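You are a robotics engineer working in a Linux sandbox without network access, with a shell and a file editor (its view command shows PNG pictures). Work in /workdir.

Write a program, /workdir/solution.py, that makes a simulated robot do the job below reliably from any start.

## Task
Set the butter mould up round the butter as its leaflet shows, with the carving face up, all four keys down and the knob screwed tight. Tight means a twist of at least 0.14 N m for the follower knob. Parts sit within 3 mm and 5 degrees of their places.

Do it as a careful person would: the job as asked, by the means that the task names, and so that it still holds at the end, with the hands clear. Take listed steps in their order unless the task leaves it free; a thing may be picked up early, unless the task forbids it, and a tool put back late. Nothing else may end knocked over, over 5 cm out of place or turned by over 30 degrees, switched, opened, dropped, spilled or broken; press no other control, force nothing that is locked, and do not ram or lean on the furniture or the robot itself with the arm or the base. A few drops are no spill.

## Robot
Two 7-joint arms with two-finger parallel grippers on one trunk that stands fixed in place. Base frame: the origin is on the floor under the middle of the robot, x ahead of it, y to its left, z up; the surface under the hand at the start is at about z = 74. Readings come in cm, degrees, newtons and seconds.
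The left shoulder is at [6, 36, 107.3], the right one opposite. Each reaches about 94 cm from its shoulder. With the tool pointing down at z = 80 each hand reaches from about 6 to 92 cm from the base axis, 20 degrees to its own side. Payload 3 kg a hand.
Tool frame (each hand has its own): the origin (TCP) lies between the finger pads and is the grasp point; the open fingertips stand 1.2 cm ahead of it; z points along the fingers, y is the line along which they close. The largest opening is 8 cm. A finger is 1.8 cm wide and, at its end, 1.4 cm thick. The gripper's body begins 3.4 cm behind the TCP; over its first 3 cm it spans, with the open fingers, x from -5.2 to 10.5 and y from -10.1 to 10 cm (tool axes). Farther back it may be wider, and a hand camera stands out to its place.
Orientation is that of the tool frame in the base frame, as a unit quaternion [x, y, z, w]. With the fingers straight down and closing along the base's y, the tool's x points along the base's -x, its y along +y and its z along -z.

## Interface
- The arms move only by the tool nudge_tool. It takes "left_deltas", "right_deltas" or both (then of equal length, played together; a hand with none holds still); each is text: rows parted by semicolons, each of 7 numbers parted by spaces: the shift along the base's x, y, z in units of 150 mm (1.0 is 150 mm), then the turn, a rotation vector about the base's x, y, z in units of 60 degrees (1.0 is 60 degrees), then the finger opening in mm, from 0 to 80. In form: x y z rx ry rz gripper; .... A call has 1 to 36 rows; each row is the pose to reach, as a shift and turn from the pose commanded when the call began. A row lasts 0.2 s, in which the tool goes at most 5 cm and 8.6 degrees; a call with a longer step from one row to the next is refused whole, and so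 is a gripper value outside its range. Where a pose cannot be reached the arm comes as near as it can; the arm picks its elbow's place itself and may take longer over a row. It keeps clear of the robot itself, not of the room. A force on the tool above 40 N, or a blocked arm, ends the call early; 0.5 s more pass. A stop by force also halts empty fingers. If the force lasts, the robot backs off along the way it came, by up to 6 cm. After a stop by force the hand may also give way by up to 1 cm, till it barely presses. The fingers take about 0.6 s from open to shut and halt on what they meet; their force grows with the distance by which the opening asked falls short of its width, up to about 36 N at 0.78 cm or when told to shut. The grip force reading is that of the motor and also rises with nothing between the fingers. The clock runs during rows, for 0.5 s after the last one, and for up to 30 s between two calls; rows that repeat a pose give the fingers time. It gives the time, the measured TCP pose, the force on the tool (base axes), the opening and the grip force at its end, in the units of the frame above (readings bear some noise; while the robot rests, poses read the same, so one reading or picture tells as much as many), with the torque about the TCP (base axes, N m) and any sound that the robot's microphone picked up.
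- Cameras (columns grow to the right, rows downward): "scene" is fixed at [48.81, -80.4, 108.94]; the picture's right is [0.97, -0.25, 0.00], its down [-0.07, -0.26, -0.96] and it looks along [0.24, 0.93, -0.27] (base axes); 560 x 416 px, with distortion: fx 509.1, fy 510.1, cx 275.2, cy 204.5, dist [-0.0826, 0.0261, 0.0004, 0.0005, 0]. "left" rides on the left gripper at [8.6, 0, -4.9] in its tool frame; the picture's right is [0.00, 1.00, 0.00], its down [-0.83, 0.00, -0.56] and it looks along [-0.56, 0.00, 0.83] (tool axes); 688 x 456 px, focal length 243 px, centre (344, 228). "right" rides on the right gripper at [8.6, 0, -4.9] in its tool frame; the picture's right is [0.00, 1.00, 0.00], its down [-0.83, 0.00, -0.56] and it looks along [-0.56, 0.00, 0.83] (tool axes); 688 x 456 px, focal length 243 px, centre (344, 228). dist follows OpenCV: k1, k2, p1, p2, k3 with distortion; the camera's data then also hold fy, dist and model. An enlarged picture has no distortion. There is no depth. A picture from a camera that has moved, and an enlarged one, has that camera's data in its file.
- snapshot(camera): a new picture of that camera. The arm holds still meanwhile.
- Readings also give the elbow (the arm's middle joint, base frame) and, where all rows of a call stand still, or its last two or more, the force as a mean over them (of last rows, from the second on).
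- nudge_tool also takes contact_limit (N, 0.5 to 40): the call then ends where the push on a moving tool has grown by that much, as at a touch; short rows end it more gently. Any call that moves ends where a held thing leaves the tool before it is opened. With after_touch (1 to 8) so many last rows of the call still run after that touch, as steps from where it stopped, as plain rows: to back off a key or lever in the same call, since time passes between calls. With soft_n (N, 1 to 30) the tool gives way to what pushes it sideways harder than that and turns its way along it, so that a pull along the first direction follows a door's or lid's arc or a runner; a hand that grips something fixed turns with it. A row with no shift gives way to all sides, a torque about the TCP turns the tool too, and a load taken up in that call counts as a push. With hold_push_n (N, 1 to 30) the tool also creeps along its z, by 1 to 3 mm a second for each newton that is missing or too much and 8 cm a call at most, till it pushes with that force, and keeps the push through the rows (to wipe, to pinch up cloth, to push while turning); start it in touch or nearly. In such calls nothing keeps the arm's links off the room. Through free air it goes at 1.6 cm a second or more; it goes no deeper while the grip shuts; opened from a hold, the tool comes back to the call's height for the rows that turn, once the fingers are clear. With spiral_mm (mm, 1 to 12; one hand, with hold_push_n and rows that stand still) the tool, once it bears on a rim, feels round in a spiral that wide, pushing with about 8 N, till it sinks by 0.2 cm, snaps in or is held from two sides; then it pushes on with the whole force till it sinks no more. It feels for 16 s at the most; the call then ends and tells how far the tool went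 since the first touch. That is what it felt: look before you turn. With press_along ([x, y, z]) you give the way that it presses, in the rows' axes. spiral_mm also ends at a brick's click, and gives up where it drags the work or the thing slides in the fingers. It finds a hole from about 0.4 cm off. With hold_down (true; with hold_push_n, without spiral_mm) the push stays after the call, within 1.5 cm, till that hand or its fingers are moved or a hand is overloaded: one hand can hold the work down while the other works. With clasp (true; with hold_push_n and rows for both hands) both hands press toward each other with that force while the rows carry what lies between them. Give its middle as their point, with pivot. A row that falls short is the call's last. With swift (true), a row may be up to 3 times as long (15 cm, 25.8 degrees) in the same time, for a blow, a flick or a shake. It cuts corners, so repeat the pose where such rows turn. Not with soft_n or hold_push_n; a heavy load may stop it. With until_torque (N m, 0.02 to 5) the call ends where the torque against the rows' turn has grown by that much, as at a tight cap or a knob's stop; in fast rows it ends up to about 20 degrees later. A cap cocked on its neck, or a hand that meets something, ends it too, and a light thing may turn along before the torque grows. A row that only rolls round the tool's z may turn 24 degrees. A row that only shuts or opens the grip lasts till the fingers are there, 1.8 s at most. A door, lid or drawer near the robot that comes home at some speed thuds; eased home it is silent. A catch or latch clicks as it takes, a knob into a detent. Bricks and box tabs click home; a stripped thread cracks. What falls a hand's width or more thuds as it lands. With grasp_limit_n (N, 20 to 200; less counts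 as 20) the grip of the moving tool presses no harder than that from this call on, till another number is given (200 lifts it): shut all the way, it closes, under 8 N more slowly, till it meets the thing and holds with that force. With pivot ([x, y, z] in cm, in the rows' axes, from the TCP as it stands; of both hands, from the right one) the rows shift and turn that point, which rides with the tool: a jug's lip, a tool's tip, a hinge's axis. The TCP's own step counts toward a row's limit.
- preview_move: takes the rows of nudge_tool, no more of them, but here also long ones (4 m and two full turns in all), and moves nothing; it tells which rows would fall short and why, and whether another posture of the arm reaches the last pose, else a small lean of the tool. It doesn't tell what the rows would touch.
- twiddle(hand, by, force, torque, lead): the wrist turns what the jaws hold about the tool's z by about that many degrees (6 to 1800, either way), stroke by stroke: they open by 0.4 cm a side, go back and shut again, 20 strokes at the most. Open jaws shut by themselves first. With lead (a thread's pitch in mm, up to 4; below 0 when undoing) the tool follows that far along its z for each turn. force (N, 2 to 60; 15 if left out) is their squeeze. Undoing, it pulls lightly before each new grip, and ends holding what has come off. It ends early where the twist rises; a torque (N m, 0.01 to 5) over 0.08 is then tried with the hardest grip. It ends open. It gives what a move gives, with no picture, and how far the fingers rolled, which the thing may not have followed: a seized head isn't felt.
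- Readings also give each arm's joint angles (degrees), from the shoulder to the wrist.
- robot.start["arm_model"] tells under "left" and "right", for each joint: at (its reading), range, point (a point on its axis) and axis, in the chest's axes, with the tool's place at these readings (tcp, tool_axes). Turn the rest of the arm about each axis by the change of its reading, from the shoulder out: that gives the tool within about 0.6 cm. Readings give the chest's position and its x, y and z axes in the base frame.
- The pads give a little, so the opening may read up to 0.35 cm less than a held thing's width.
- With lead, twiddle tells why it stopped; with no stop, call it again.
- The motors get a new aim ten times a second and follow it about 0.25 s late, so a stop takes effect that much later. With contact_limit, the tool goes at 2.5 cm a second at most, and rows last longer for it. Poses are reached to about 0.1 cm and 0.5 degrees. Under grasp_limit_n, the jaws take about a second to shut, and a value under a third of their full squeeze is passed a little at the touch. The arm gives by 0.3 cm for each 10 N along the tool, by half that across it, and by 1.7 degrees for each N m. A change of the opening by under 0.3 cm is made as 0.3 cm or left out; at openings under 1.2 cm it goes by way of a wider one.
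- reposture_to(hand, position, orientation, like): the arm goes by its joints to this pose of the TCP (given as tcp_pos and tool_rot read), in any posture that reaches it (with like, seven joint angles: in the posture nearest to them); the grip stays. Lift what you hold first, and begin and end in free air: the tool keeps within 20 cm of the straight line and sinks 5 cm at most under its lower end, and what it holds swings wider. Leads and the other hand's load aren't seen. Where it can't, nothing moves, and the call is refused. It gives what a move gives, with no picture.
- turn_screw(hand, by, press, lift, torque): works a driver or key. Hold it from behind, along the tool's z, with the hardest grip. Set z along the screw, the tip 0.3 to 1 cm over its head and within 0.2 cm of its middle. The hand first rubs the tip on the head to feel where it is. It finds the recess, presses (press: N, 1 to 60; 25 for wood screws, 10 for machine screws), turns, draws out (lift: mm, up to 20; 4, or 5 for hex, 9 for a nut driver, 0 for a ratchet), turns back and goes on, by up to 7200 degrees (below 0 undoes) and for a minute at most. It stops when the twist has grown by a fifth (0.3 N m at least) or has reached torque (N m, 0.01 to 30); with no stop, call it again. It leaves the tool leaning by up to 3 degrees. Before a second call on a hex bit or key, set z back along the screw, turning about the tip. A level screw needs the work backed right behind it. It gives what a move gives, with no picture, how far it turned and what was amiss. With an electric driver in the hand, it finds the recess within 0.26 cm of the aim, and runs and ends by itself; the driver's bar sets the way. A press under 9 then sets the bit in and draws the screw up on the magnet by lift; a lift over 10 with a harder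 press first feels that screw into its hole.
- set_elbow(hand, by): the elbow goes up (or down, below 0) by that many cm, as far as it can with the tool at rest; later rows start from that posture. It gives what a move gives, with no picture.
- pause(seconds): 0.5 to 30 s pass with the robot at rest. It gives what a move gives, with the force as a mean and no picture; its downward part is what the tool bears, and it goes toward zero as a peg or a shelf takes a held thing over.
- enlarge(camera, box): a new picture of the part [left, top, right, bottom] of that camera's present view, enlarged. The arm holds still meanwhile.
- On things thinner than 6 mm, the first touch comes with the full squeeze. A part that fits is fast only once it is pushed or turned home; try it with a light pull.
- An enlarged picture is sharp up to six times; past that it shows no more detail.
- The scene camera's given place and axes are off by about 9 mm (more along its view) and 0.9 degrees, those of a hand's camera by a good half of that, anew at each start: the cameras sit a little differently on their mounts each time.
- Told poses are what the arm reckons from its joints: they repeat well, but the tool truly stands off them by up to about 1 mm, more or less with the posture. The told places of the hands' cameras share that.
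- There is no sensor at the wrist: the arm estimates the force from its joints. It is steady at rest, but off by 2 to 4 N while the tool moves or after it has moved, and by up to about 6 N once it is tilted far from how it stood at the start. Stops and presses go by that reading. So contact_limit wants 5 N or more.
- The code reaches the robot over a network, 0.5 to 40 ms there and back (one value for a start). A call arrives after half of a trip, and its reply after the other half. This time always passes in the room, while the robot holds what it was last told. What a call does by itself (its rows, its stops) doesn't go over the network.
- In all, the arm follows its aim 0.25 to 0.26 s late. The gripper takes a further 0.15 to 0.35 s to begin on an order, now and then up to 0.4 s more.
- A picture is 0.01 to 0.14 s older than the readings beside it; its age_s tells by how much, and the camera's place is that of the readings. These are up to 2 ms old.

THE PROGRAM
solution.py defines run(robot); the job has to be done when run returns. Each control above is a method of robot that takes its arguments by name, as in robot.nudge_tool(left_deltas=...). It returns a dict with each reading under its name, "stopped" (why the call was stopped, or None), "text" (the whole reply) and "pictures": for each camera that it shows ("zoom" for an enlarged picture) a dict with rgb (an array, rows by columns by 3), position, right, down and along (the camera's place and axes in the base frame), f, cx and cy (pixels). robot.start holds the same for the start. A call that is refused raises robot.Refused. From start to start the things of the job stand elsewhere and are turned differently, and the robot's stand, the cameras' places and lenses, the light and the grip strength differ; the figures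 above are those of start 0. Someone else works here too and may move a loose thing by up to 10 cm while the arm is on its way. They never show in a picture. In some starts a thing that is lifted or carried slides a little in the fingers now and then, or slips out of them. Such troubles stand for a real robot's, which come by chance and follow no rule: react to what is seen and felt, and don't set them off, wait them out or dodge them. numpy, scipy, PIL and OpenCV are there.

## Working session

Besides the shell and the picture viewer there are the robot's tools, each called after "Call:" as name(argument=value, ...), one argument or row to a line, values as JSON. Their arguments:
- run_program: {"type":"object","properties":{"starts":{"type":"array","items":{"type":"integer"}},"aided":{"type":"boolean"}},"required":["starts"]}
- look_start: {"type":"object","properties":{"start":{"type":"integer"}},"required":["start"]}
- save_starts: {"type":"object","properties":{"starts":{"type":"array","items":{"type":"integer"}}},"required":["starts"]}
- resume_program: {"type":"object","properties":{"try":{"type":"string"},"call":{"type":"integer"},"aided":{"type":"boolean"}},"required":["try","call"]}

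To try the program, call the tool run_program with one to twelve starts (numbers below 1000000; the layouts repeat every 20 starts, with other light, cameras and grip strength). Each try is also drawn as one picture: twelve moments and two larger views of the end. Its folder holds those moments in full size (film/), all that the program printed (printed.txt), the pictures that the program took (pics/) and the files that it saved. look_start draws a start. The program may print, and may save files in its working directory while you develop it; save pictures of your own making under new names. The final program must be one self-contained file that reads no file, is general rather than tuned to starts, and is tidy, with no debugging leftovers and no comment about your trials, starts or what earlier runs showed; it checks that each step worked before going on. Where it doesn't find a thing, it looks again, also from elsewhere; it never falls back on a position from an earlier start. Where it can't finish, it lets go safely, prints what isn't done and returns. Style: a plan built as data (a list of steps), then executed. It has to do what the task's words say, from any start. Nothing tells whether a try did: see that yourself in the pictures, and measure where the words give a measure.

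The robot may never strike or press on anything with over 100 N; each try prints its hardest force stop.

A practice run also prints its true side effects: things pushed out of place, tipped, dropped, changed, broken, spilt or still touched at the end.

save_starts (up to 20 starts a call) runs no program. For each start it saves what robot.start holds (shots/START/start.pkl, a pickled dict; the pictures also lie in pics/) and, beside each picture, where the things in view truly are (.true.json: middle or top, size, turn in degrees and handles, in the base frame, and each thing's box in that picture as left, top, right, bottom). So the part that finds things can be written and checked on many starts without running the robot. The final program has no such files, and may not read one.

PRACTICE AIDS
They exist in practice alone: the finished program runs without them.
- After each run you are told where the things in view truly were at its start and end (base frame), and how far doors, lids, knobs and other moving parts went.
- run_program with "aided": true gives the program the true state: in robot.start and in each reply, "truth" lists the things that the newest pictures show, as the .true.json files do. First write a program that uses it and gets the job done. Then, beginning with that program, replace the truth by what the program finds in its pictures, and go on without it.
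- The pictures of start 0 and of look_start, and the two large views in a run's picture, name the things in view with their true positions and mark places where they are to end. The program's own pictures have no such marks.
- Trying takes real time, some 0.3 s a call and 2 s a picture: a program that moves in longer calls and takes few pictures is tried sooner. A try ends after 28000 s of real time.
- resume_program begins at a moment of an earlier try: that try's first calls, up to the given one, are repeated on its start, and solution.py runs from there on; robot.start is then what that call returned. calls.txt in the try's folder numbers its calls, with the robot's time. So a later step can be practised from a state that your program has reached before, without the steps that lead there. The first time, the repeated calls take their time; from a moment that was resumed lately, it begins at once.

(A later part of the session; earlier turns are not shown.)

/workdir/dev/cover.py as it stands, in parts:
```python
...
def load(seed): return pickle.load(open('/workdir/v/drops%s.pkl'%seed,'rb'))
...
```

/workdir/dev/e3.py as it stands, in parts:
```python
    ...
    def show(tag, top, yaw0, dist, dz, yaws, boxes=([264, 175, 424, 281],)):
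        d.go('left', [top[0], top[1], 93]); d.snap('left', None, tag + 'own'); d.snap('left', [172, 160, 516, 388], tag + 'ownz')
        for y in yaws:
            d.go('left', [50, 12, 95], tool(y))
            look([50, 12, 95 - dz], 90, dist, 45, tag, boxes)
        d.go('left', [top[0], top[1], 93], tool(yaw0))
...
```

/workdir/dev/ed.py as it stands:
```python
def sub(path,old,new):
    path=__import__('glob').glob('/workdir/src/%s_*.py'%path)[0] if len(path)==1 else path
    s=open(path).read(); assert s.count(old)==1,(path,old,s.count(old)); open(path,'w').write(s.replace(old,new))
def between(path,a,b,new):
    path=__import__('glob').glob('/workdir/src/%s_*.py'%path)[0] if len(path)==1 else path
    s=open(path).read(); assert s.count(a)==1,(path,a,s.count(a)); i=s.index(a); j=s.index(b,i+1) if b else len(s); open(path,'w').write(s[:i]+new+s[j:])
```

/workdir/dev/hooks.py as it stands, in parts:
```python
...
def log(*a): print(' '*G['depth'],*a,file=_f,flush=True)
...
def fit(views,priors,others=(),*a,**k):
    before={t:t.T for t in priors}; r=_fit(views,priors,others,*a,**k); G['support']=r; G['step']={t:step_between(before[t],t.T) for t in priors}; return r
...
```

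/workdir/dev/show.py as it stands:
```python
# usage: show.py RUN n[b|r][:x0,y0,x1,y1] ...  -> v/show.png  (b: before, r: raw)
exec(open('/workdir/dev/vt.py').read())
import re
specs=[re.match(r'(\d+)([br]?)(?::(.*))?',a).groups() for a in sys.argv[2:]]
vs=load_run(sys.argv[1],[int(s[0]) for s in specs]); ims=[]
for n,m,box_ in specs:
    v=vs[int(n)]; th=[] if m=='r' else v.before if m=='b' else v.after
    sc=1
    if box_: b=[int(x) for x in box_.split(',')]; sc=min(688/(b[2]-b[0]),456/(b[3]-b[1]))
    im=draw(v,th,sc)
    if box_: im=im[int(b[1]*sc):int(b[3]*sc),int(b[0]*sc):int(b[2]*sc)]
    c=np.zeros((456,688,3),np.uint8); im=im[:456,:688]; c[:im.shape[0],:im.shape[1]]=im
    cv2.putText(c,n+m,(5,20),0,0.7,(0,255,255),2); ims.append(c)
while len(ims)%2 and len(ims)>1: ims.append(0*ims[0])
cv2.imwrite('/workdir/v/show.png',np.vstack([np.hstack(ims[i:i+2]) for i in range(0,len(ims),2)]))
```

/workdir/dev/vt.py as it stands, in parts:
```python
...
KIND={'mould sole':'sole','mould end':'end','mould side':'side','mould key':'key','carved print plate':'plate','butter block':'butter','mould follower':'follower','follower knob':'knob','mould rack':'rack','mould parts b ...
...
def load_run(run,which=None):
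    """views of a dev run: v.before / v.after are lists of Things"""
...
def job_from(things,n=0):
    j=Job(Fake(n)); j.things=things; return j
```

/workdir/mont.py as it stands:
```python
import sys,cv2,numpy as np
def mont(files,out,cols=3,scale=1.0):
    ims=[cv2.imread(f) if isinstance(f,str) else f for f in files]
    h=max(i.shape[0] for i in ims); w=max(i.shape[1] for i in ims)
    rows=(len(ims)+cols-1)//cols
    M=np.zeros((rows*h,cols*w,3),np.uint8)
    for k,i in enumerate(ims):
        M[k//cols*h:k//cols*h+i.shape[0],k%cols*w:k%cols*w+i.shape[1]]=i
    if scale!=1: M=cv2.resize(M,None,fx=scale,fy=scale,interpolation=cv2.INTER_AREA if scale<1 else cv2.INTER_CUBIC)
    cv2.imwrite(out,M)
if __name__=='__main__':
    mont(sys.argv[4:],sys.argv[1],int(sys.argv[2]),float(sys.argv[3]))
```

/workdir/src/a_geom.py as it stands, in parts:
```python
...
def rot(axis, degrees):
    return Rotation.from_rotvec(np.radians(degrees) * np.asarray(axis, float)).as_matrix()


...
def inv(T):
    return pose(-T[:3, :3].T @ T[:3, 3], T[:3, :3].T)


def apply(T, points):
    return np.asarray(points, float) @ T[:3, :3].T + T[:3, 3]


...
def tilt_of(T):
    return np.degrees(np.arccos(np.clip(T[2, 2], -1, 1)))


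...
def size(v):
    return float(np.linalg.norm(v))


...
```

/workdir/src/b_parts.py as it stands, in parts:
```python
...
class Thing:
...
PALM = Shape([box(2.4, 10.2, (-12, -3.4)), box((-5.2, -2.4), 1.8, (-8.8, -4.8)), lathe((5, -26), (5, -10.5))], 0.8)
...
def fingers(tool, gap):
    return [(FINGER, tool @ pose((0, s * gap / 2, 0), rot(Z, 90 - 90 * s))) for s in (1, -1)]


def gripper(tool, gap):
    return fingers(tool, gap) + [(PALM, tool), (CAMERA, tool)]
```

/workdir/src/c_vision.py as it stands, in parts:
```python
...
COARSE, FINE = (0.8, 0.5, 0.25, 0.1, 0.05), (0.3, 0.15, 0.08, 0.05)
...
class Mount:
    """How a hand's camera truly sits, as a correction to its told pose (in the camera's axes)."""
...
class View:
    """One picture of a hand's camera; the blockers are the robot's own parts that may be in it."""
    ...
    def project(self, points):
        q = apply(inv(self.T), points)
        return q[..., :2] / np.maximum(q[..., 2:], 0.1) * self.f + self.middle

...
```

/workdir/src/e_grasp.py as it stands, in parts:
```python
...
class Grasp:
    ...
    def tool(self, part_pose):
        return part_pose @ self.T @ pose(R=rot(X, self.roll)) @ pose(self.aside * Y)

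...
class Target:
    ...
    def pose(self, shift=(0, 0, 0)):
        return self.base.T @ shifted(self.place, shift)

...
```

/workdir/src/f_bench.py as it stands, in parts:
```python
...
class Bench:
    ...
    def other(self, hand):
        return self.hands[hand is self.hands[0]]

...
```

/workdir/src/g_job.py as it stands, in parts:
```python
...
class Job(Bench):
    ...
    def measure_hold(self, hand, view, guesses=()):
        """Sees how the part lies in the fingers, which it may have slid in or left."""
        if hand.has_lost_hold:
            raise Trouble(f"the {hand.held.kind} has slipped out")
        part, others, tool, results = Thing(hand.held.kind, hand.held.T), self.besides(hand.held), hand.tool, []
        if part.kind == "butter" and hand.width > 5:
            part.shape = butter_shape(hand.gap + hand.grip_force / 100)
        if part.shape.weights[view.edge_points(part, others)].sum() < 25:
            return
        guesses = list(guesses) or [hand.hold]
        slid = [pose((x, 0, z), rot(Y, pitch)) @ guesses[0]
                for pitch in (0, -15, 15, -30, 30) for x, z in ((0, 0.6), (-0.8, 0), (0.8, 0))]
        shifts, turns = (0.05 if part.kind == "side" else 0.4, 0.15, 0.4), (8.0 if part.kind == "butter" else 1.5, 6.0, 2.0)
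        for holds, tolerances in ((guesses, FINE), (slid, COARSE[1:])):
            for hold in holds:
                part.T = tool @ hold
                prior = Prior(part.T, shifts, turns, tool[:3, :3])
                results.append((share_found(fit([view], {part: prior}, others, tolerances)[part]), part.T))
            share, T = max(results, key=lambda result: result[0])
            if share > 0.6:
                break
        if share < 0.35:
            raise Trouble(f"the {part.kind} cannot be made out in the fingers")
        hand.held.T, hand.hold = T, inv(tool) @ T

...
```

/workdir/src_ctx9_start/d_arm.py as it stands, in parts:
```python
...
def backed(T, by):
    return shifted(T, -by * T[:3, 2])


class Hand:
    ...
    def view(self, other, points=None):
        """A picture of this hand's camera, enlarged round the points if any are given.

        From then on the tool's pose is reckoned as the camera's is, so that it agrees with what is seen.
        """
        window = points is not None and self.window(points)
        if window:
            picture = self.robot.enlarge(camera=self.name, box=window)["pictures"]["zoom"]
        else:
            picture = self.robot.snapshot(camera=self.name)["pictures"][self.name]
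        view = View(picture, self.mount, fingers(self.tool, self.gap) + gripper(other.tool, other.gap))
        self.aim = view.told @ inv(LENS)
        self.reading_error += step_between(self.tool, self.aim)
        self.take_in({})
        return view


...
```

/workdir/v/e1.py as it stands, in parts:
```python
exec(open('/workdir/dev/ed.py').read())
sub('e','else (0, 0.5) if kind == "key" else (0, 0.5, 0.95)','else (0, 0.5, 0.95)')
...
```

View /workdir/v/show.png

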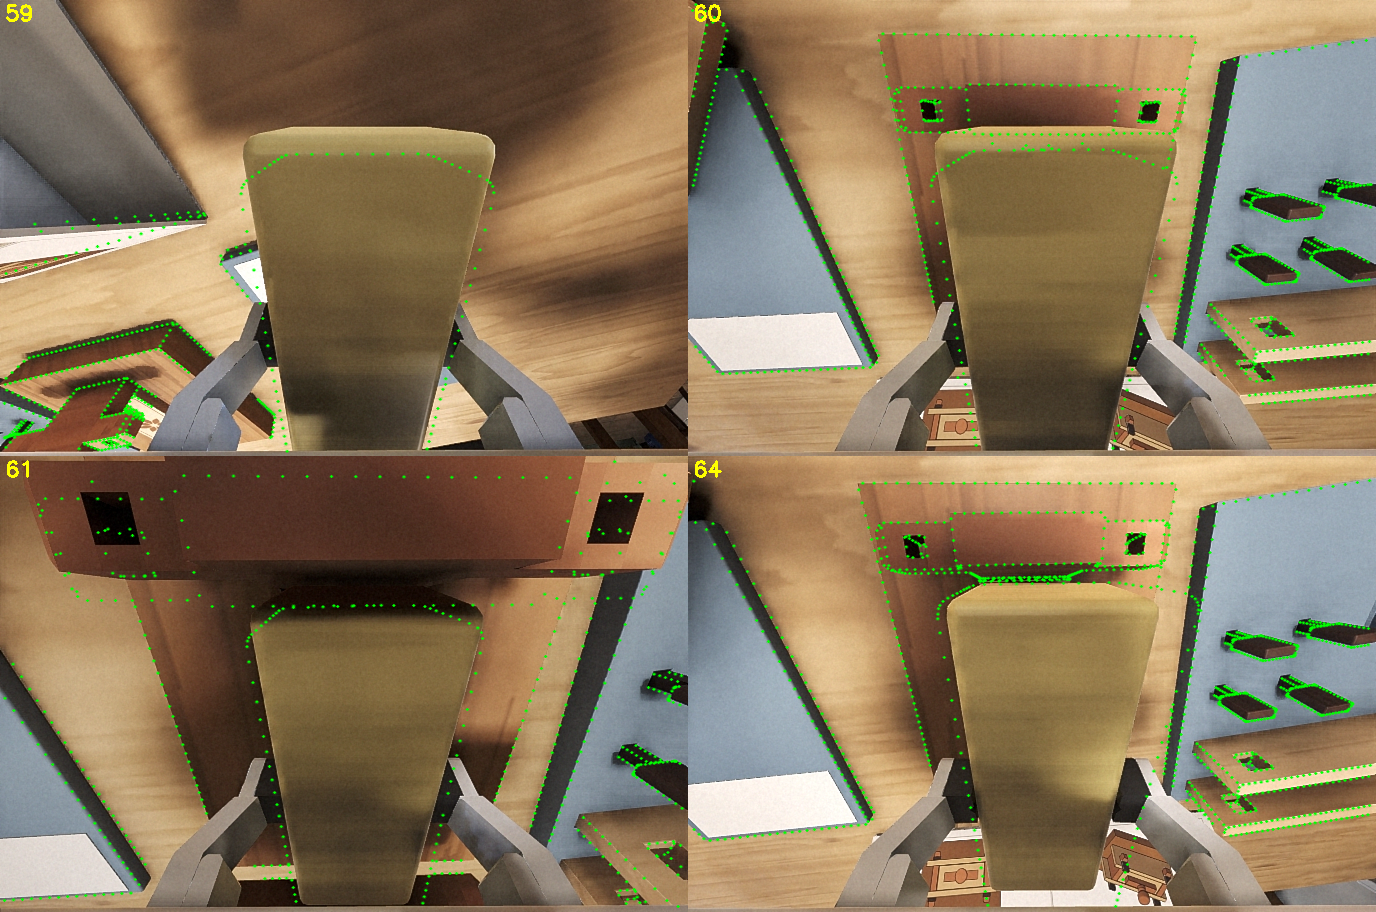

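```bash
cd /workdir; cat src/b_parts.py | sed -n 1,174p | grep -n -i -A8 "def butter_shape"; grep -n '"butter"' src/b_parts.py src/e_grasp.py | cut -c1-200
cat > v/coll.py <<'E'
exec(open('/workdir/dev/vt.py').read())
out=[]
for d in sorted(glob.glob('/workdir/runs/06[0-9]_*')+glob.glob('/workdir/runs/05[5-9]_*')):
    try: f=open(d+'/log.pkl','rb')
    except FileNotFoundError: continue
    while True:
        try: l=pickle.load(f)
        except Exception: break
        if l.get('held') is not None and l['truth'] and l['before'][l['held']][0]=='butter':
            l['run']=d.split('/')[-1]; out.append(l)
pickle.dump(out,open('/workdir/v/butterviews.pkl','wb'))
print(len(out))
import collections
print(collections.Counter(l['run'] for l in out))
print([t for t in out[-1]['truth'] if 'butter' in t['name']])
E
python3 v/coll.py
```

```text
48:def butter_shape(width=5.4):
49-    return Shape([rounded_box(6.5, width / 2, (0, 4.2), 0.4)], 0.5)
50-
51-
52-def follower_shape():
53-    stud = lathe((0.3, 2.4), (0.3, 3.2), (0.2, 3.3))
54-    ridge_foot = corners(5.0, 1.1, (1.06, 1.06))[[0, 2, 6, 4]]
55-    return Shape([box(6.85, 2.9, (0, 1.05)), rounded_box(5.0, 1.1, (0.8, 2.4), 0.15), stud], 0.5, [(ridge_foot, Z)])
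56-
src/b_parts.py:92:    "butter": Kind(butter_shape(), "yellow", 0.2),
src/b_parts.py:105:          "butter": [flat(0, 0, 3.7)],
src/b_parts.py:114:        "butter": ((0.12, 0.12, 0.02), (0.05, 0.05, 1.0)),
src/e_grasp.py:18:    "butter": ([((x, 0, 2.3), Y, 5.4, 2 * abs(x)) for x in (0, -1, 1)],
src/e_grasp.py:57:        return bearing > (1.1 if part.kind == "butter" else 0.4 if part.kind == "key" else 0.5)
113
Counter({'067_start153': 20, '067_start150': 7, '065_start115': 6, '063_start100': 4, '063_start101': 4, '063_start103': 4, '063_start104': 4, '063_start105': 4, '063_start42': 4, '064_start106': 4, '064_start110': 4, '064_start121': 4, '065_start113': 4, '065_start117': 4, '065_start118': 4, '065_start119': 4, '065_start126': 4, '065_start128': 4, '065_start130': 4, '065_start141': 4, '067_start146': 4, '067_start148': 4, '067_start157': 4})
[{'name': 'butter block', 'centre': [58.2, -8.6, 79.9], 'size': [13.0, 5.4, 4.2], 'yaw': -95.0, 'tilt': 1, 'foot_top_z': [77.8, 82.0]}]
```

```bash
cd /workdir; export OMP_NUM_THREADS=1 OPENBLAS_NUM_THREADS=1; cat > v/bh.py <<'E'
exec(open('/workdir/dev/vt.py').read())
L=pickle.load(open('/workdir/v/butterviews.pkl','rb'))
def mk(l):
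    T=l['told']; m=Mount(); m.error=l['mount']; m.known=True
    pic=dict(right=T[:3,0],down=T[:3,1],along=T[:3,2],position=T[:3,3],f=l['f'],cx=l['middle'][0]+0.5,cy=l['middle'][1]+0.5,rgb=cv2.imdecode(l['rgb'],1))
    return View(pic,m,fingers(l['tool'],l['gap'])+gripper(l['otool'],l['ogap']))
def truth(l):
    c=[t for t in l['truth'] if t['name']=='butter block']
    return c[0] if c else None
if __name__=='__main__':
  for l in L:
    t=truth(l)
    if not t: continue
    p=Thing('butter',l['after'][l['held']][1])
    d=inv(l['tool'])[:3,:3]@(np.array(t['centre'])-p.centre)
    if size(d)>0.25 or t['tilt']>5: print(l['run'],l['tag'],d,'tilt true',t['tilt'],'est %.0f'%tilt_of(p.T),'gap',l['gap'],t['size'])
E
python3 v/bh.py
```

```text
063_start104 43 [-0.806 -0.002  0.027] tilt true 0 est 0 gap 5.22 [13.0, 5.4, 4.2]
065_start113 38 [ 0.058 -0.116 -0.005] tilt true 10 est 10 gap 5.21 [13.0, 5.4, 4.2]
065_start115 38 [-0.26  -2.074  0.144] tilt true 0 est 17 gap 5.22 [13.0, 5.4, 4.2]
067_start148 67 [-0.051  0.056 -0.248] tilt true 0 est 0 gap 5.23 [13.0, 5.4, 4.2]
067_start150 38 [-1.613 -0.099  1.303] tilt true 19 est 14 gap 5.24 [13.0, 5.4, 4.2]
067_start150 50 [ 0.019  0.098 -0.174] tilt true 95 est 85 gap 5.19 [13.0, 5.4, 4.2]
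067_start150 52 [ 0.036  0.06  -0.123] tilt true 84 est 96 gap 5.19 [13.0, 5.4, 4.2]
067_start150 53 [0.117 0.012 0.085] tilt true 178 est 2 gap 5.19 [13.0, 5.4, 4.2]
067_start150 54 [0.122 0.025 0.033] tilt true 180 est 1 gap 5.19 [13.0, 5.4, 4.2]
067_start150 55 [0.135 0.011 0.048] tilt true 179 est 0 gap 5.19 [13.0, 5.4, 4.2]
067_start153 59 [ 0.884 -0.056  0.089] tilt true 8 est 8 gap 4.98 [13.0, 5.4, 4.2]
067_start153 60 [0.663 0.045 0.086] tilt true 1 est 1 gap 4.98 [13.0, 5.4, 4.2]
067_start153 61 [0.494 0.061 0.324] tilt true 4 est 2 gap 5.0 [13.0, 5.4, 4.2]
067_start153 64 [-0.338 -0.148  0.96 ] tilt true 4 est 1 gap 4.98 [13.0, 5.4, 4.2]
067_start153 65 [-0.332 -0.174  1.069] tilt true 4 est 1 gap 4.98 [13.0, 5.4, 4.2]
067_start153 66 [-0.315 -0.295  0.991] tilt true 2 est 2 gap 5.02 [13.0, 5.4, 4.2]
067_start153 67 [-0.338 -0.207  0.998] tilt true 3 est 1 gap 5.02 [13.0, 5.4, 4.2]
067_start153 68 [-0.317 -0.25   0.938] tilt true 1 est 1 gap 5.05 [13.0, 5.4, 4.2]
067_start153 69 [-0.359 -0.3    0.9  ] tilt true 2 est 1 gap 5.05 [13.0, 5.4, 4.2]
067_start153 70 [-0.318 -0.294  0.904] tilt true 1 est 1 gap 5.07 [13.0, 5.4, 4.2]
067_start153 71 [-0.331 -0.287  0.885] tilt true 2 est 0 gap 5.05 [13.0, 5.4, 4.2]
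067_start153 72 [-0.319 -0.343  0.929] tilt true 2 est 0 gap 5.05 [13.0, 5.4, 4.2]
067_start153 73 [-0.301 -0.309  0.9  ] tilt true 2 est 1 gap 5.05 [13.0, 5.4, 4.2]
067_start153 74 [-0.303 -0.338  0.886] tilt true 1 est 1 gap 5.07 [13.0, 5.4, 4.2]
067_start153 75 [-0.328 -0.244  0.93 ] tilt true 2 est 0 gap 5.05 [13.0, 5.4, 4.2]
```

```bash
cd /workdir; export OMP_NUM_THREADS=1 OPENBLAS_NUM_THREADS=1; cat > v/hold2.py <<'E'
exec(open('/workdir/dev/vt.py').read())
import sys,collections
runs=sys.argv[2:]; kinds=sys.argv[1].split(',')
def mk(l):
    T=l['told']; m=Mount(); m.error=l['mount']; m.known=True
    pic=dict(right=T[:3,0],down=T[:3,1],along=T[:3,2],position=T[:3,3],f=l['f'],cx=l['middle'][0]+0.5,cy=l['middle'][1]+0.5,rgb=cv2.imdecode(l['rgb'],1))
    return View(pic,m,fingers(l['tool'],l['gap'])+gripper(l['otool'],l['ogap']))
class H: pass
shares=[]
_sf=share_found
def share_found(*a):
    r=_sf(*a); shares.append(r); return r
n=collections.Counter()
for run in runs:
  for d in sorted(glob.glob('/workdir/runs/%s*'%run)):
    f=open(d+'/log.pkl','rb'); hold=None; last=None
    while True:
        try: l=pickle.load(f)
        except Exception: break
        if l.get('held') is None or not l['truth']: last=None if l.get('held') is None and False else last; continue
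        kind=l['before'][l['held']][0]
        if kind not in kinds: continue
        things=[Thing(k,T) for k,T in l['before']]; j=job_from(things); part=things[l['held']]
        if part.kind=='butter': pass
        h=H(); h.held=part; h.tool=l['tool']; h.gap=l['gap']; h.grip_force=5; h.width=5.4 if kind=='butter' and l['gap']>4.6 else l['gap']; h.has_lost_hold=False
        h.hold=inv(h.tool)@part.T
        if last and last[0]==(l['held'],l['hand']) and l['tag']-last[1]<4 and kind=='butter': h.hold=last[2]; part.T=h.tool@h.hold
        old=Thing(kind,l['after'][l['held']][1])
        c=[np.array(t['centre']) for t in l['truth'] if KIND.get(t['name'])==kind]
        if not c: continue
        c=min(c,key=lambda q:size(q-old.centre)); shares.clear(); t0=time.time()
        try: j.measure_hold(h,mk(l)); msg=''
        except Trouble as e: msg='TROUBLE'
        last=((l['held'],l['hand']),l['tag'],h.hold)
        eo,en=size(c-old.centre),size(c-part.centre); n[kind]+=1; n[kind+'+']+=len(shares)>2
        if max(eo,en)>0.25 and size(old.centre-part.centre)>0.1 or msg or (kind=='butter' and en>0.25):
            print(d[-12:],l['tag'],kind,'old %.2f new %.2f'%(eo,en),inv(h.tool)[:3,:3]@(c-part.centre),'first %.2f best %.2f'%(shares[0],max(shares)) if shares else '',msg,'%.0fs'%(time.time()-t0),flush=True)
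print(n)
E
python3 - <<'E'
exec(open('/workdir/dev/ed.py').read())
sub('g','''        slid = [pose((x, 0, z), rot(Y, pitch)) @ guesses[0]
                for pitch in (0, -15, 15, -30, 30) for x, z in ((0, 0.6), (-0.8, 0), (0.8, 0))]
''','''        slid = [pose((x, 0, z), rot(Y, pitch)) @ guesses[0]
                for pitch in (0, -15, 15, -30, 30) for x, z in ((0, 0.8), (-0.8, 0), (0.8, 0))]
''')
sub('g','''        for holds, tolerances in ((guesses, FINE), (slid, COARSE[1:])):''','''        for holds, tolerances, doubt in ((guesses, FINE, 0.0), (slid, COARSE[1:], 0.08)):''')
sub('g','''results.append((share_found(fit([view], {part: prior}, others, tolerances)[part]), part.T))''','''results.append((share_found(fit([view], {part: prior}, others, tolerances)[part]) - doubt, part.T))''')
sub('g','''            if share > 0.6:
                break''','''            if share > 0.82:
                break''')
E
pkill -f cover.py; python3 v/hold2.py butter 063 064 065 067
```

```text
063_start104 43 butter old 0.81 new 0.75 [-0.751 -0.002  0.011] first 0.94 best 0.94  0s
065_start115 38 butter old 2.09 new 8.93 [-0.205 -3.94   8.009] first 0.26 best 0.32 TROUBLE 2s
065_start115 45 butter old 0.09 new 7.87 [-0.03   0.134  7.867] first 0.16 best 0.27 TROUBLE 2s
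067_start148 65 butter old 0.24 new 0.25 [-0.032  0.073 -0.241] first 0.72 best 0.74  1s
067_start148 67 butter old 0.26 new 0.27 [-0.044  0.058 -0.264] first 0.69 best 0.71  1s
067_start148 68 butter old 0.22 new 0.71 [ 0.671  0.079 -0.221] first 0.66 best 0.75  2s
067_start150 38 butter old 2.08 new 0.80 [-0.11   0.081  0.785] first 0.33 best 0.66  1s
067_start153 59 butter old 0.89 new 0.10 [ 0.055 -0.062 -0.063] first 0.70 best 0.97  1s
067_start153 60 butter old 0.67 new 0.10 [-0.071  0.032 -0.066] first 0.96 best 0.96  0s
067_start153 61 butter old 0.59 new 0.10 [-0.002  0.097  0.021] first 0.94 best 0.94  1s
067_start153 64 butter old 1.03 new 0.15 [-0.117  0.082  0.027] first 0.57 best 0.93  1s
067_start153 65 butter old 1.13 new 0.13 [-0.075  0.103 -0.044] first 0.96 best 0.96  0s
067_start153 66 butter old 1.08 new 0.18 [-0.025  0.007 -0.182] first 0.85 best 0.85  0s
067_start153 67 butter old 1.07 new 0.13 [-0.087  0.074 -0.059] first 0.80 best 0.85  1s
067_start153 68 butter old 1.02 new 0.26 [-0.019  0.062 -0.252] first 0.84 best 0.84  1s
067_start153 69 butter old 1.01 new 0.27 [-0.076  0.028 -0.259] first 0.89 best 0.89  0s
067_start153 70 butter old 1.00 new 0.29 [-0.015  0.039 -0.283] first 0.91 best 0.91  0s
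067_start153 71 butter old 0.99 new 0.30 [-0.048  0.04  -0.294] first 0.96 best 0.96  0s
067_start153 72 butter old 1.04 new 0.28 [-0.025 -0.004 -0.278] first 0.95 best 0.95  0s
067_start153 73 butter old 1.00 new 0.28 [-0.013  0.023 -0.274] first 0.96 best 0.96  0s
067_start153 74 butter old 1.00 new 0.28 [-0.039  0.002 -0.273] first 0.95 best 0.95  0s
067_start153 75 butter old 1.02 new 0.26 [-0.045  0.089 -0.238] first 0.93 best 0.93  0s
Counter({'butter': 113, 'butter+': 13})
```

```bash
cd /workdir; export OMP_NUM_THREADS=1; python3 dev/show.py 067_start148 65r 68r; cp v/show.png v/s1.png; python3 dev/show.py 067_start150 38r 38; cp v/show.png v/s2.png; python3 dev/show.py 063_start104 43 42; python3 -c "
import cv2,numpy as np
cv2.imwrite('v/show.png',np.vstack([cv2.imread(f) for f in ('v/s1.png','v/s2.png','v/show.png')]))"; grep -n "v6[5-9] \|closings" runs/067_start148/log.txt | cut -c1-170; grep -n -A1 "v4[2-6] " runs/063_start104/log.txt | cut -c1-170
```

```text
128:  closings 32N n10 5.33>5.23/3.4 5.33>5.38/2.2 5.35>5.38/0.5 5.36>5.38/0.8 5.38>5.38/0.0 5.38>5.38/1.7 5.40>5.42/0.0 5.42>5.42/0.1 5.44>5.42/0.0 5.46>5.42/0.0
129:  measure_hold v65 tcp[-0.05 -0.02  2.5 ] lean[-0. -0. -1.] but 63/86 true[-0.08  0.03  0.23] 
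130:  measure_hold v66 tcp[-0.05 -0.02  2.51] lean[-0.  0. -1.] but 65/87 true[-0.03  0.02  0.21] 
131:  confirm v66 True sole@[62.55 -2.79 75.28]/92/t0 step[-0.03  0.01  0.03  0.03  0.02 -0.08] sol 41/48 end 159/205 pla 30/31 true[-0.05  0.09  0.12] 
133:  measure_hold v67 tcp[-0.05 -0.02  2.54] lean[-0.  0. -1.] but 44/64 true[-0.06  0.05  0.25] 
134:  confirm v67 True sole@[62.53 -2.76 75.22]/92/t0 step[-0.02  0.02 -0.05 -0.08 -0.01  0.18] sol 56/63 end 162/183 end 9/52 true[-0.03  0.06  0.18] 
136:  measure_hold v68 tcp[-0.09 -0.02  2.6 ] lean[ 0.    0.01 -1.  ] but 39/58 true[-0.08 -0.03  0.2 ] 
137:  confirm v68 True sole@[62.52 -2.75 75.22]/92/t0 step[-0.01  0.02  0.    0.04 -0.02 -0.04] sol 55/58 end 131/146 end 8/24 true[-0.02  0.05  0.18] 
140:  confirm v69 True sole@[62.52 -2.79 75.24]/92/t0 step[-0.01 -0.04  0.02  0.    0.04 -0.04] sol 63/72 end 166/202 end 87/96 true[-0.02  0.09  0.16] 
89:  measure_hold v42 tcp[0.03 0.02 2.49] lean[-0. -0. -1.] but 55/62 true[ 0.02  0.15 -0.06] 
90:  confirm v42 True sole@[63.63 -0.44 75.44]/93/t0 step[ 0.05  0.01  0.01 -0.08  0.05 -0.22] sol 54/58 end 136/162 end 23/29 true[ 0.07  0.14 -0.04] 
91-  measure off[-0.01  0.05  1.02 -0.06 -0.19  0.41] F[ 0.  -0.6 -2. ] ae[0.   0.   0.07] 
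92:  measure_hold v43 tcp[0.73 0.02 2.56] lean[-0.01 -0.   -1.  ] but 54/57 true[-0.05  0.8  -0.03] 
93:  confirm v43 True sole@[63.67 -0.42 75.46]/93/t0 step[ 0.04  0.03  0.02  0.03 -0.01  0.1 ] sol 47/52 end 118/136 end 9/12 true[ 0.03  0.12 -0.06] 
94-  measure off[-0.7  -0.03 -0.03  0.09  0.09 -0.21] F[ 0.3 -0.9 -1.6] ae[0.08 0.03 0.06] 
--
96:  confirm v44 True sole@[63.62 -0.45 75.44]/93/t0 step[-0.05 -0.03 -0.03  0.04  0.02 -0.11] sol 64/70 end 172/199 end 93/98 true[ 0.08  0.15 -0.04] 
97-  misfit [v44] 0.03 [ 0.01 -0.03 -0.   -0.26  0.24 -0.14] but 63/66 true[ 0.05  0.16 -0.04] 
--
100:  confirm v45 True side@[73.1  27.86 77.99]/-99/t0 step[-0.06 -0.03  0.01  0.02 -0.05  0.01] rac 52/54 sid 85/87 sid 115/137 key 54/62 key 54/61 key 50/62 key 51/61 t
101:  confirm v46 True side@[73.11 27.88 77.98]/-99/t0 step[-0.01  0.02 -0.01 -0.05  0.03 -0.1 ] rac 31/33 sid 81/83 sid 51/71 key 57/63 key 55/62 key 1/2 key 49/57 true[
102-  grip left 0.00 gap 1.39 N 32.3
```

View /workdir/v/show.png

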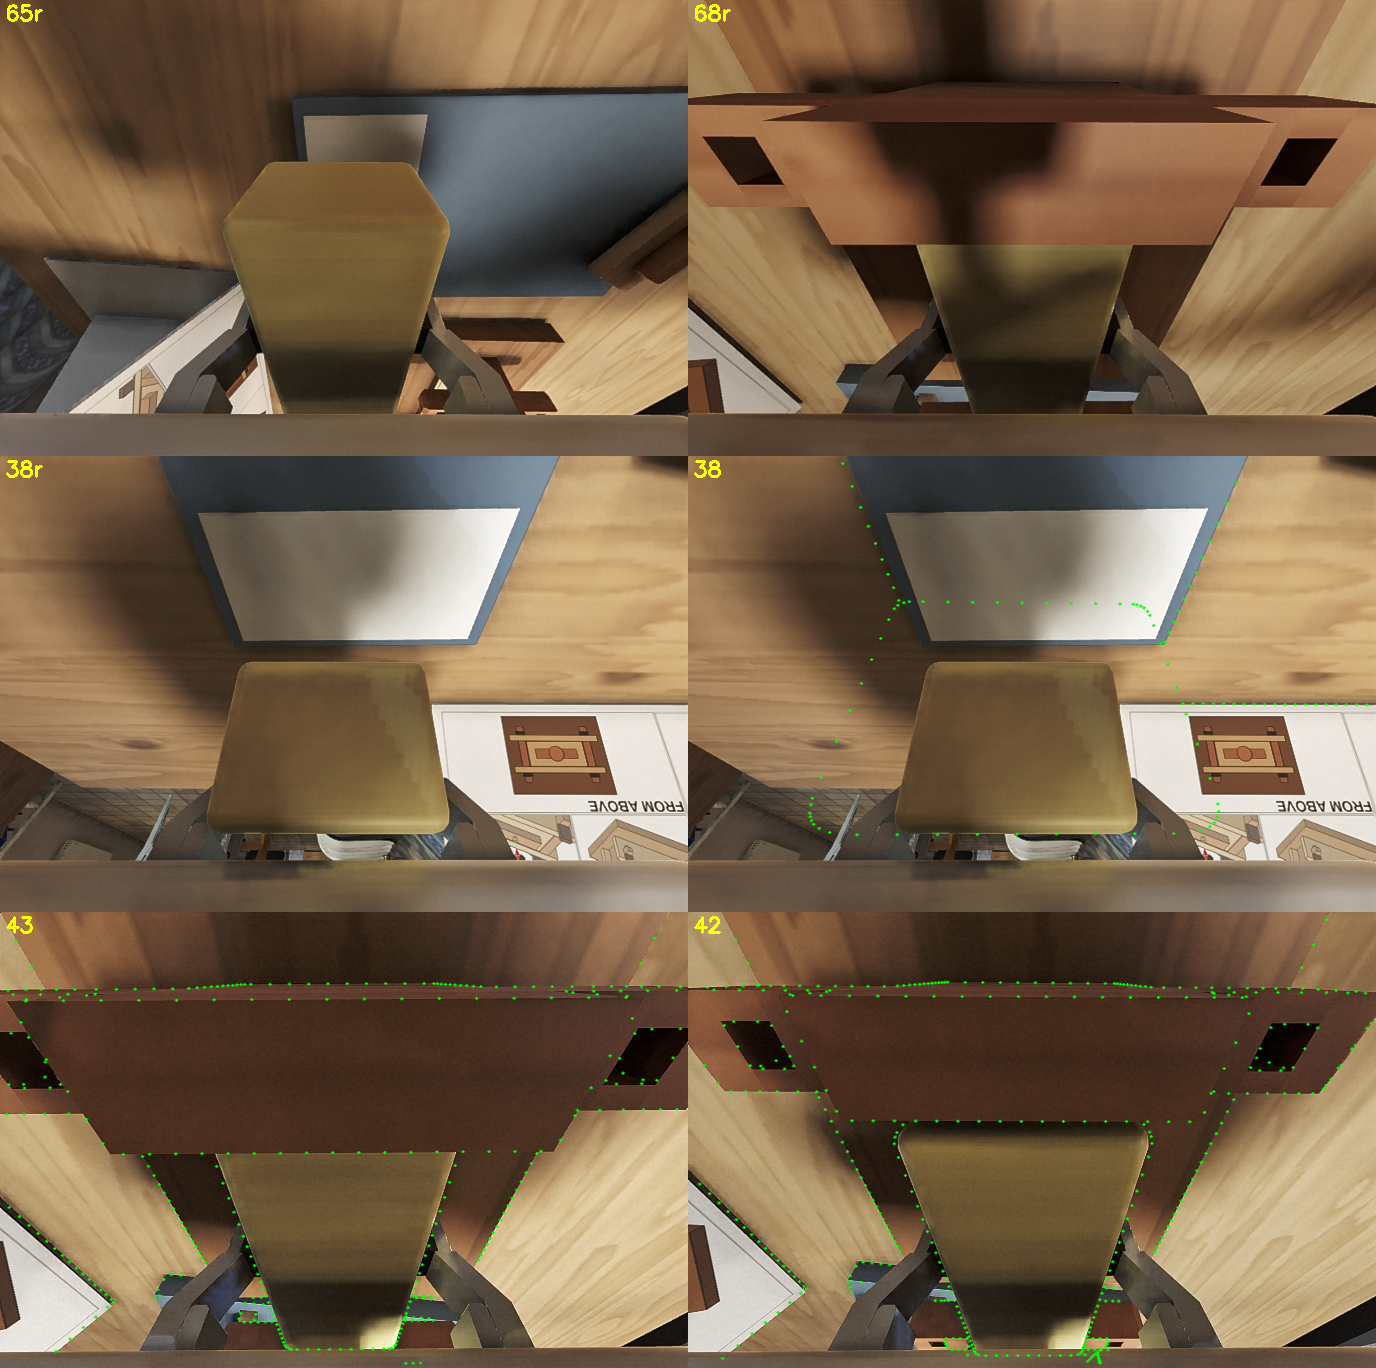

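```bash
cd /workdir; grep -n -A26 "^def fingers\|^FINGER\|^PALM" src/*.py | cut -c1-220 | sed 's/^src\/[a-z_]*.py[-:]//' | head -50
```

```text
162:FINGER = Shape([Solid(np.vstack([corners(0.9, (0, 1.5), (-0.7, 0.9)), corners(0.6, (0, 1.5), (0.9, 1.2))])),
163-                Solid(np.vstack([corners(0.9, (0.9, 1.5), (-0.8, -0.7)), corners(1.1, (1.6, 2.7), (-3.0, -2.5))])),
164-                box(1.1, (0.2, 2.7), (-3.5, -2.9))], 0.5)
165:PALM = Shape([box(2.4, 10.2, (-12, -3.4)), box((-5.2, -2.4), 1.8, (-8.8, -4.8)), lathe((5, -26), (5, -10.5))], 0.8)
166-CAMERA = Shape([Solid([(x, y, z) for y in (-1.5, 1.5) for x, z in ((9.6, -4.2), (11.5, -7.2), (7.2, -5.8), (3, -11))])], 0.8)
167-
168-
169:def fingers(tool, gap):
170-    return [(FINGER, tool @ pose((0, s * gap / 2, 0), rot(Z, 90 - 90 * s))) for s in (1, -1)]
171-
172-
173-def gripper(tool, gap):
174-    return fingers(tool, gap) + [(PALM, tool), (CAMERA, tool)]
```

```bash
cd /workdir; export OMP_NUM_THREADS=1; cat > v/t.py <<'E'
exec(open('/workdir/dev/vt.py').read())
for run,n in (('067_start148',65),('067_start150',38),('063_start104',43),('067_start153',59)):
    v=load_run(run,[n])[n]; print(run,v.project(apply(v.log['tool'],np.array([[2.4,0,-3.4],[2.4,-4,-3.4],[2.4,4,-3.4]]))).round().tolist(), v.mount.error)
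E
python3 v/t.py
```

```text
067_start148 [[335.0, 399.0], [172.0, 398.0], [497.0, 399.0]] [ 0.204  0.085 -1.271  0.176  0.007 -0.151]
067_start150 [[329.0, 388.0], [162.0, 388.0], [496.0, 388.0]] [ 0.307  0.438 -1.096  0.06   0.223 -0.146]
063_start104 [[337.0, 417.0], [161.0, 419.0], [512.0, 415.0]] [ 0.194 -0.045 -0.8   -0.114  0.06   0.545]
067_start153 [[368.0, 431.0], [164.0, 432.0], [571.0, 431.0]] [-0.507  0.287 -0.066  0.142  0.224 -0.035]
```

```bash
cd /workdir; export OMP_NUM_THREADS=1 OPENBLAS_NUM_THREADS=1; python3 - <<'E'
exec(open('/workdir/dev/ed.py').read())
sub('d','''        view = View(picture, self.mount, fingers(self.tool, self.gap) + gripper(other.tool, other.gap))
''','''        own = fingers(self.tool, self.gap) + [(PALM, backed(self.tool, 0.3))]
        view = View(picture, self.mount, own + gripper(other.tool, other.gap))
''')
E
sed -i "s/fingers(l\['tool'\],l\['gap'\])+gripper/fingers(l['tool'],l['gap'])+[(PALM,backed(l['tool'],0.3))]+gripper/" dev/vt.py v/hold2.py v/bh.py
(python3 v/hold2.py end,plate,side,key,follower,knob 063 064 > v/h1.txt 2>&1 &) ; python3 v/hold2.py butter 063 064 065 067; python3 v/hold2.py end,plate,side,key,follower,knob 065 067 > v/h2.txt 2>&1; sleep 20; cat v/h1.txt v/h2.txt | head -70
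```

```text
063_start104 43 butter old 0.81 new 0.11 [-0.112  0.005  0.022] first 0.95 best 0.95  0s
065_start115 38 butter old 2.09 new 8.93 [-0.205 -3.94   8.009] first 0.26 best 0.32 TROUBLE 1s
065_start115 45 butter old 0.09 new 7.87 [-0.03   0.134  7.867] first 0.16 best 0.27 TROUBLE 2s
067_start148 65 butter old 0.24 new 0.25 [-0.032  0.074 -0.241] first 0.95 best 0.95  0s
067_start148 67 butter old 0.26 new 0.27 [-0.042  0.056 -0.262] first 0.97 best 0.97  0s
067_start150 38 butter old 2.08 new 0.80 [-0.11   0.081  0.785] first 0.20 best 0.66  1s
067_start153 59 butter old 0.89 new 0.11 [ 0.055 -0.065 -0.066] first 0.69 best 0.97  1s
067_start153 60 butter old 0.67 new 0.10 [-0.07   0.03  -0.069] first 0.97 best 0.97  1s
067_start153 61 butter old 0.59 new 0.10 [-0.039  0.09   0.007] first 0.97 best 0.97  0s
067_start153 64 butter old 1.03 new 0.15 [-0.117  0.08   0.028] first 0.92 best 0.92  0s
067_start153 65 butter old 1.13 new 0.13 [-0.074  0.101 -0.046] first 0.97 best 0.97  0s
067_start153 66 butter old 1.08 new 0.19 [-0.025  0.003 -0.184] first 0.85 best 0.85  0s
067_start153 67 butter old 1.07 new 0.17 [-0.061  0.077 -0.143] first 0.95 best 0.95  0s
067_start153 68 butter old 1.02 new 0.27 [-0.015  0.05  -0.26 ] first 0.93 best 0.93  0s
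067_start153 69 butter old 1.01 new 0.30 [-0.069 -0.    -0.291] first 0.96 best 0.96  0s
067_start153 70 butter old 1.00 new 0.30 [-0.01   0.018 -0.3  ] first 0.94 best 0.94  0s
067_start153 71 butter old 0.99 new 0.31 [-0.046  0.022 -0.307] first 0.97 best 0.97  0s
067_start153 72 butter old 1.04 new 0.29 [-0.007 -0.027 -0.291] first 0.97 best 0.97  0s
067_start153 73 butter old 1.00 new 0.29 [-0.008 -0.002 -0.291] first 0.98 best 0.98  0s
067_start153 74 butter old 1.00 new 0.30 [-0.033 -0.021 -0.296] first 0.96 best 0.96  1s
067_start153 75 butter old 1.02 new 0.27 [-0.042  0.073 -0.253] first 0.97 best 0.97  0s
Counter({'butter': 113, 'butter+': 5})
063_start100 119 follower old 0.26 new 0.14 [0.048 0.112 0.066] first 0.66 best 0.81  1s
064_start106 12 end old 0.27 new 0.09 [0.03  0.073 0.04 ] first 0.54 best 0.83  1s
064_start110 22 end old 0.39 new 0.61 [0.011 0.475 0.386] first 0.26 best 0.28 TROUBLE 1s
064_start121 42 end old 0.11 new 0.64 [0.029 0.602 0.207] first 0.32 best 0.34 TROUBLE 1s
Counter({'key': 123, 'side': 98, 'end': 94, 'plate': 54, 'knob': 30, 'follower': 26, 'follower+': 17, 'key+': 13, 'end+': 12, 'knob+': 4, 'plate+': 0, 'side+': 0})
065_start126 107 follower old 0.26 new 0.10 [ 0.023  0.098 -0.017] first 0.49 best 0.54  1s
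065_start126 109 follower old 0.31 new 0.20 [0.033 0.085 0.18 ] first 0.69 best 0.79  1s
067_start148 162 key old 0.07 new 0.39 [-0.235  0.055  0.303] first 0.56 best 0.71  1s
067_start157 165 key old 0.40 new 0.19 [ 0.042  0.058 -0.171] first 0.53 best 0.90  1s
067_start157 171 key old 0.43 new 0.10 [-0.086  0.003  0.052] first 0.59 best 0.99  1s
067_start157 179 key old 0.33 new 0.19 [-0.178  0.064 -0.026] first 0.59 best 0.95  1s
067_start157 187 key old 0.41 new 0.15 [-0.112  0.107 -0.002] first 0.61 best 0.99  1s
067_start157 197 key old 0.41 new 0.12 [-0.114  0.016  0.017] first 0.55 best 0.99  1s
067_start157 205 key old 0.51 new 0.10 [0.006 0.101 0.022] first 0.61 best 0.99  1s
Counter({'key': 277, 'side': 163, 'end': 125, 'plate': 82, 'knob': 41, 'follower': 36, 'follower+': 23, 'key+': 21, 'end+': 16, 'knob+': 7, 'plate+': 0, 'side+': 0})
```

```bash
cd /workdir; export OMP_NUM_THREADS=1; python3 dev/show.py 064_start110 22 21; cp v/show.png v/s1.png; python3 dev/show.py 064_start121 42 41; cp v/show.png v/s2.png; python3 dev/show.py 067_start148 162 161; python3 -c "
import cv2,numpy as np
cv2.imwrite('v/show.png',cv2.resize(np.vstack([cv2.imread(f) for f in ('v/s1.png','v/s2.png','v/show.png')]),None,fx=0.75,fy=0.75,interpolation=cv2.INTER_AREA))"; grep -B3 -A3 "v22 " runs/064_start110/log.txt | cut -c1-170; grep -B3 -A3 "v42 " runs/064_start121/log.txt | cut -c1-170
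```

```text
  confirm v21 True end@[67.75 27.3  77.47]/-97/t35 step[ 0.    0.01 -0.   -0.03  0.02  0.01] end 536/645 true[-0.05 -0.2   0.03] 
  grip left 0.00 gap 2.03 N 18.3
  grip left 0.00 gap 1.77 N 31.5
  measure_hold v22 tcp[0.05 0.26 7.57] lean[-0.02 -0.18 -0.98] end 86/123 true[-0.07 -0.37 -0.12] 
  measure_hold v23 tcp[-0.01  0.22  7.67] lean[-0.03 -0.16 -0.99] end 87/122 true[ 0.01 -0.17 -0.03] 
  confirm v23 True sole@[68.18 10.32 75.37]/82/t0 step[-0.07 -0.07 -0.07 -0.01  0.06  0.07] sol 169/226 true[ 0.02 -0.02  0.03] 
  measure off[ 0.06 -0.12  3.95  0.77  0.49 -0.9 ] F[ 0.6  0.1 -1. ] ae[ 0.16  0.07 -0.02] 
  confirm v41 True end@[63.08 10.73 77.85]/86/t48 step[-0.01  0.01  0.01 -0.03  0.08  0.01] end 528/610 true[0.02 0.07 0.05] 
  grip left 0.00 gap 2.12 N 17.2
  grip left 0.00 gap 1.76 N 20.3
  measure_hold v42 tcp[-0.04  0.53  7.49] lean[ 0.02 -0.51 -0.86] end 93/104 true[ 0.08  0.07 -0.04] 
  measure_hold v43 tcp[-0.05  0.53  7.48] lean[ 0.02 -0.51 -0.86] end 92/104 true[ 0.05  0.1  -0.04] 
  confirm v43 True sole@[60.29 -5.52 75.43]/96/t0 step[-0.19  0.02  0.01 -0.04 -0.   -0.23] sol 135/157 end 82/93 true[ 0.11  0.12 -0.03] 
  measure off[-0.06 -0.13  4.01  0.05  0.14  0.24] F[2.3 0.5 0.2] ae[-0.02  0.01  0.01] 
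```

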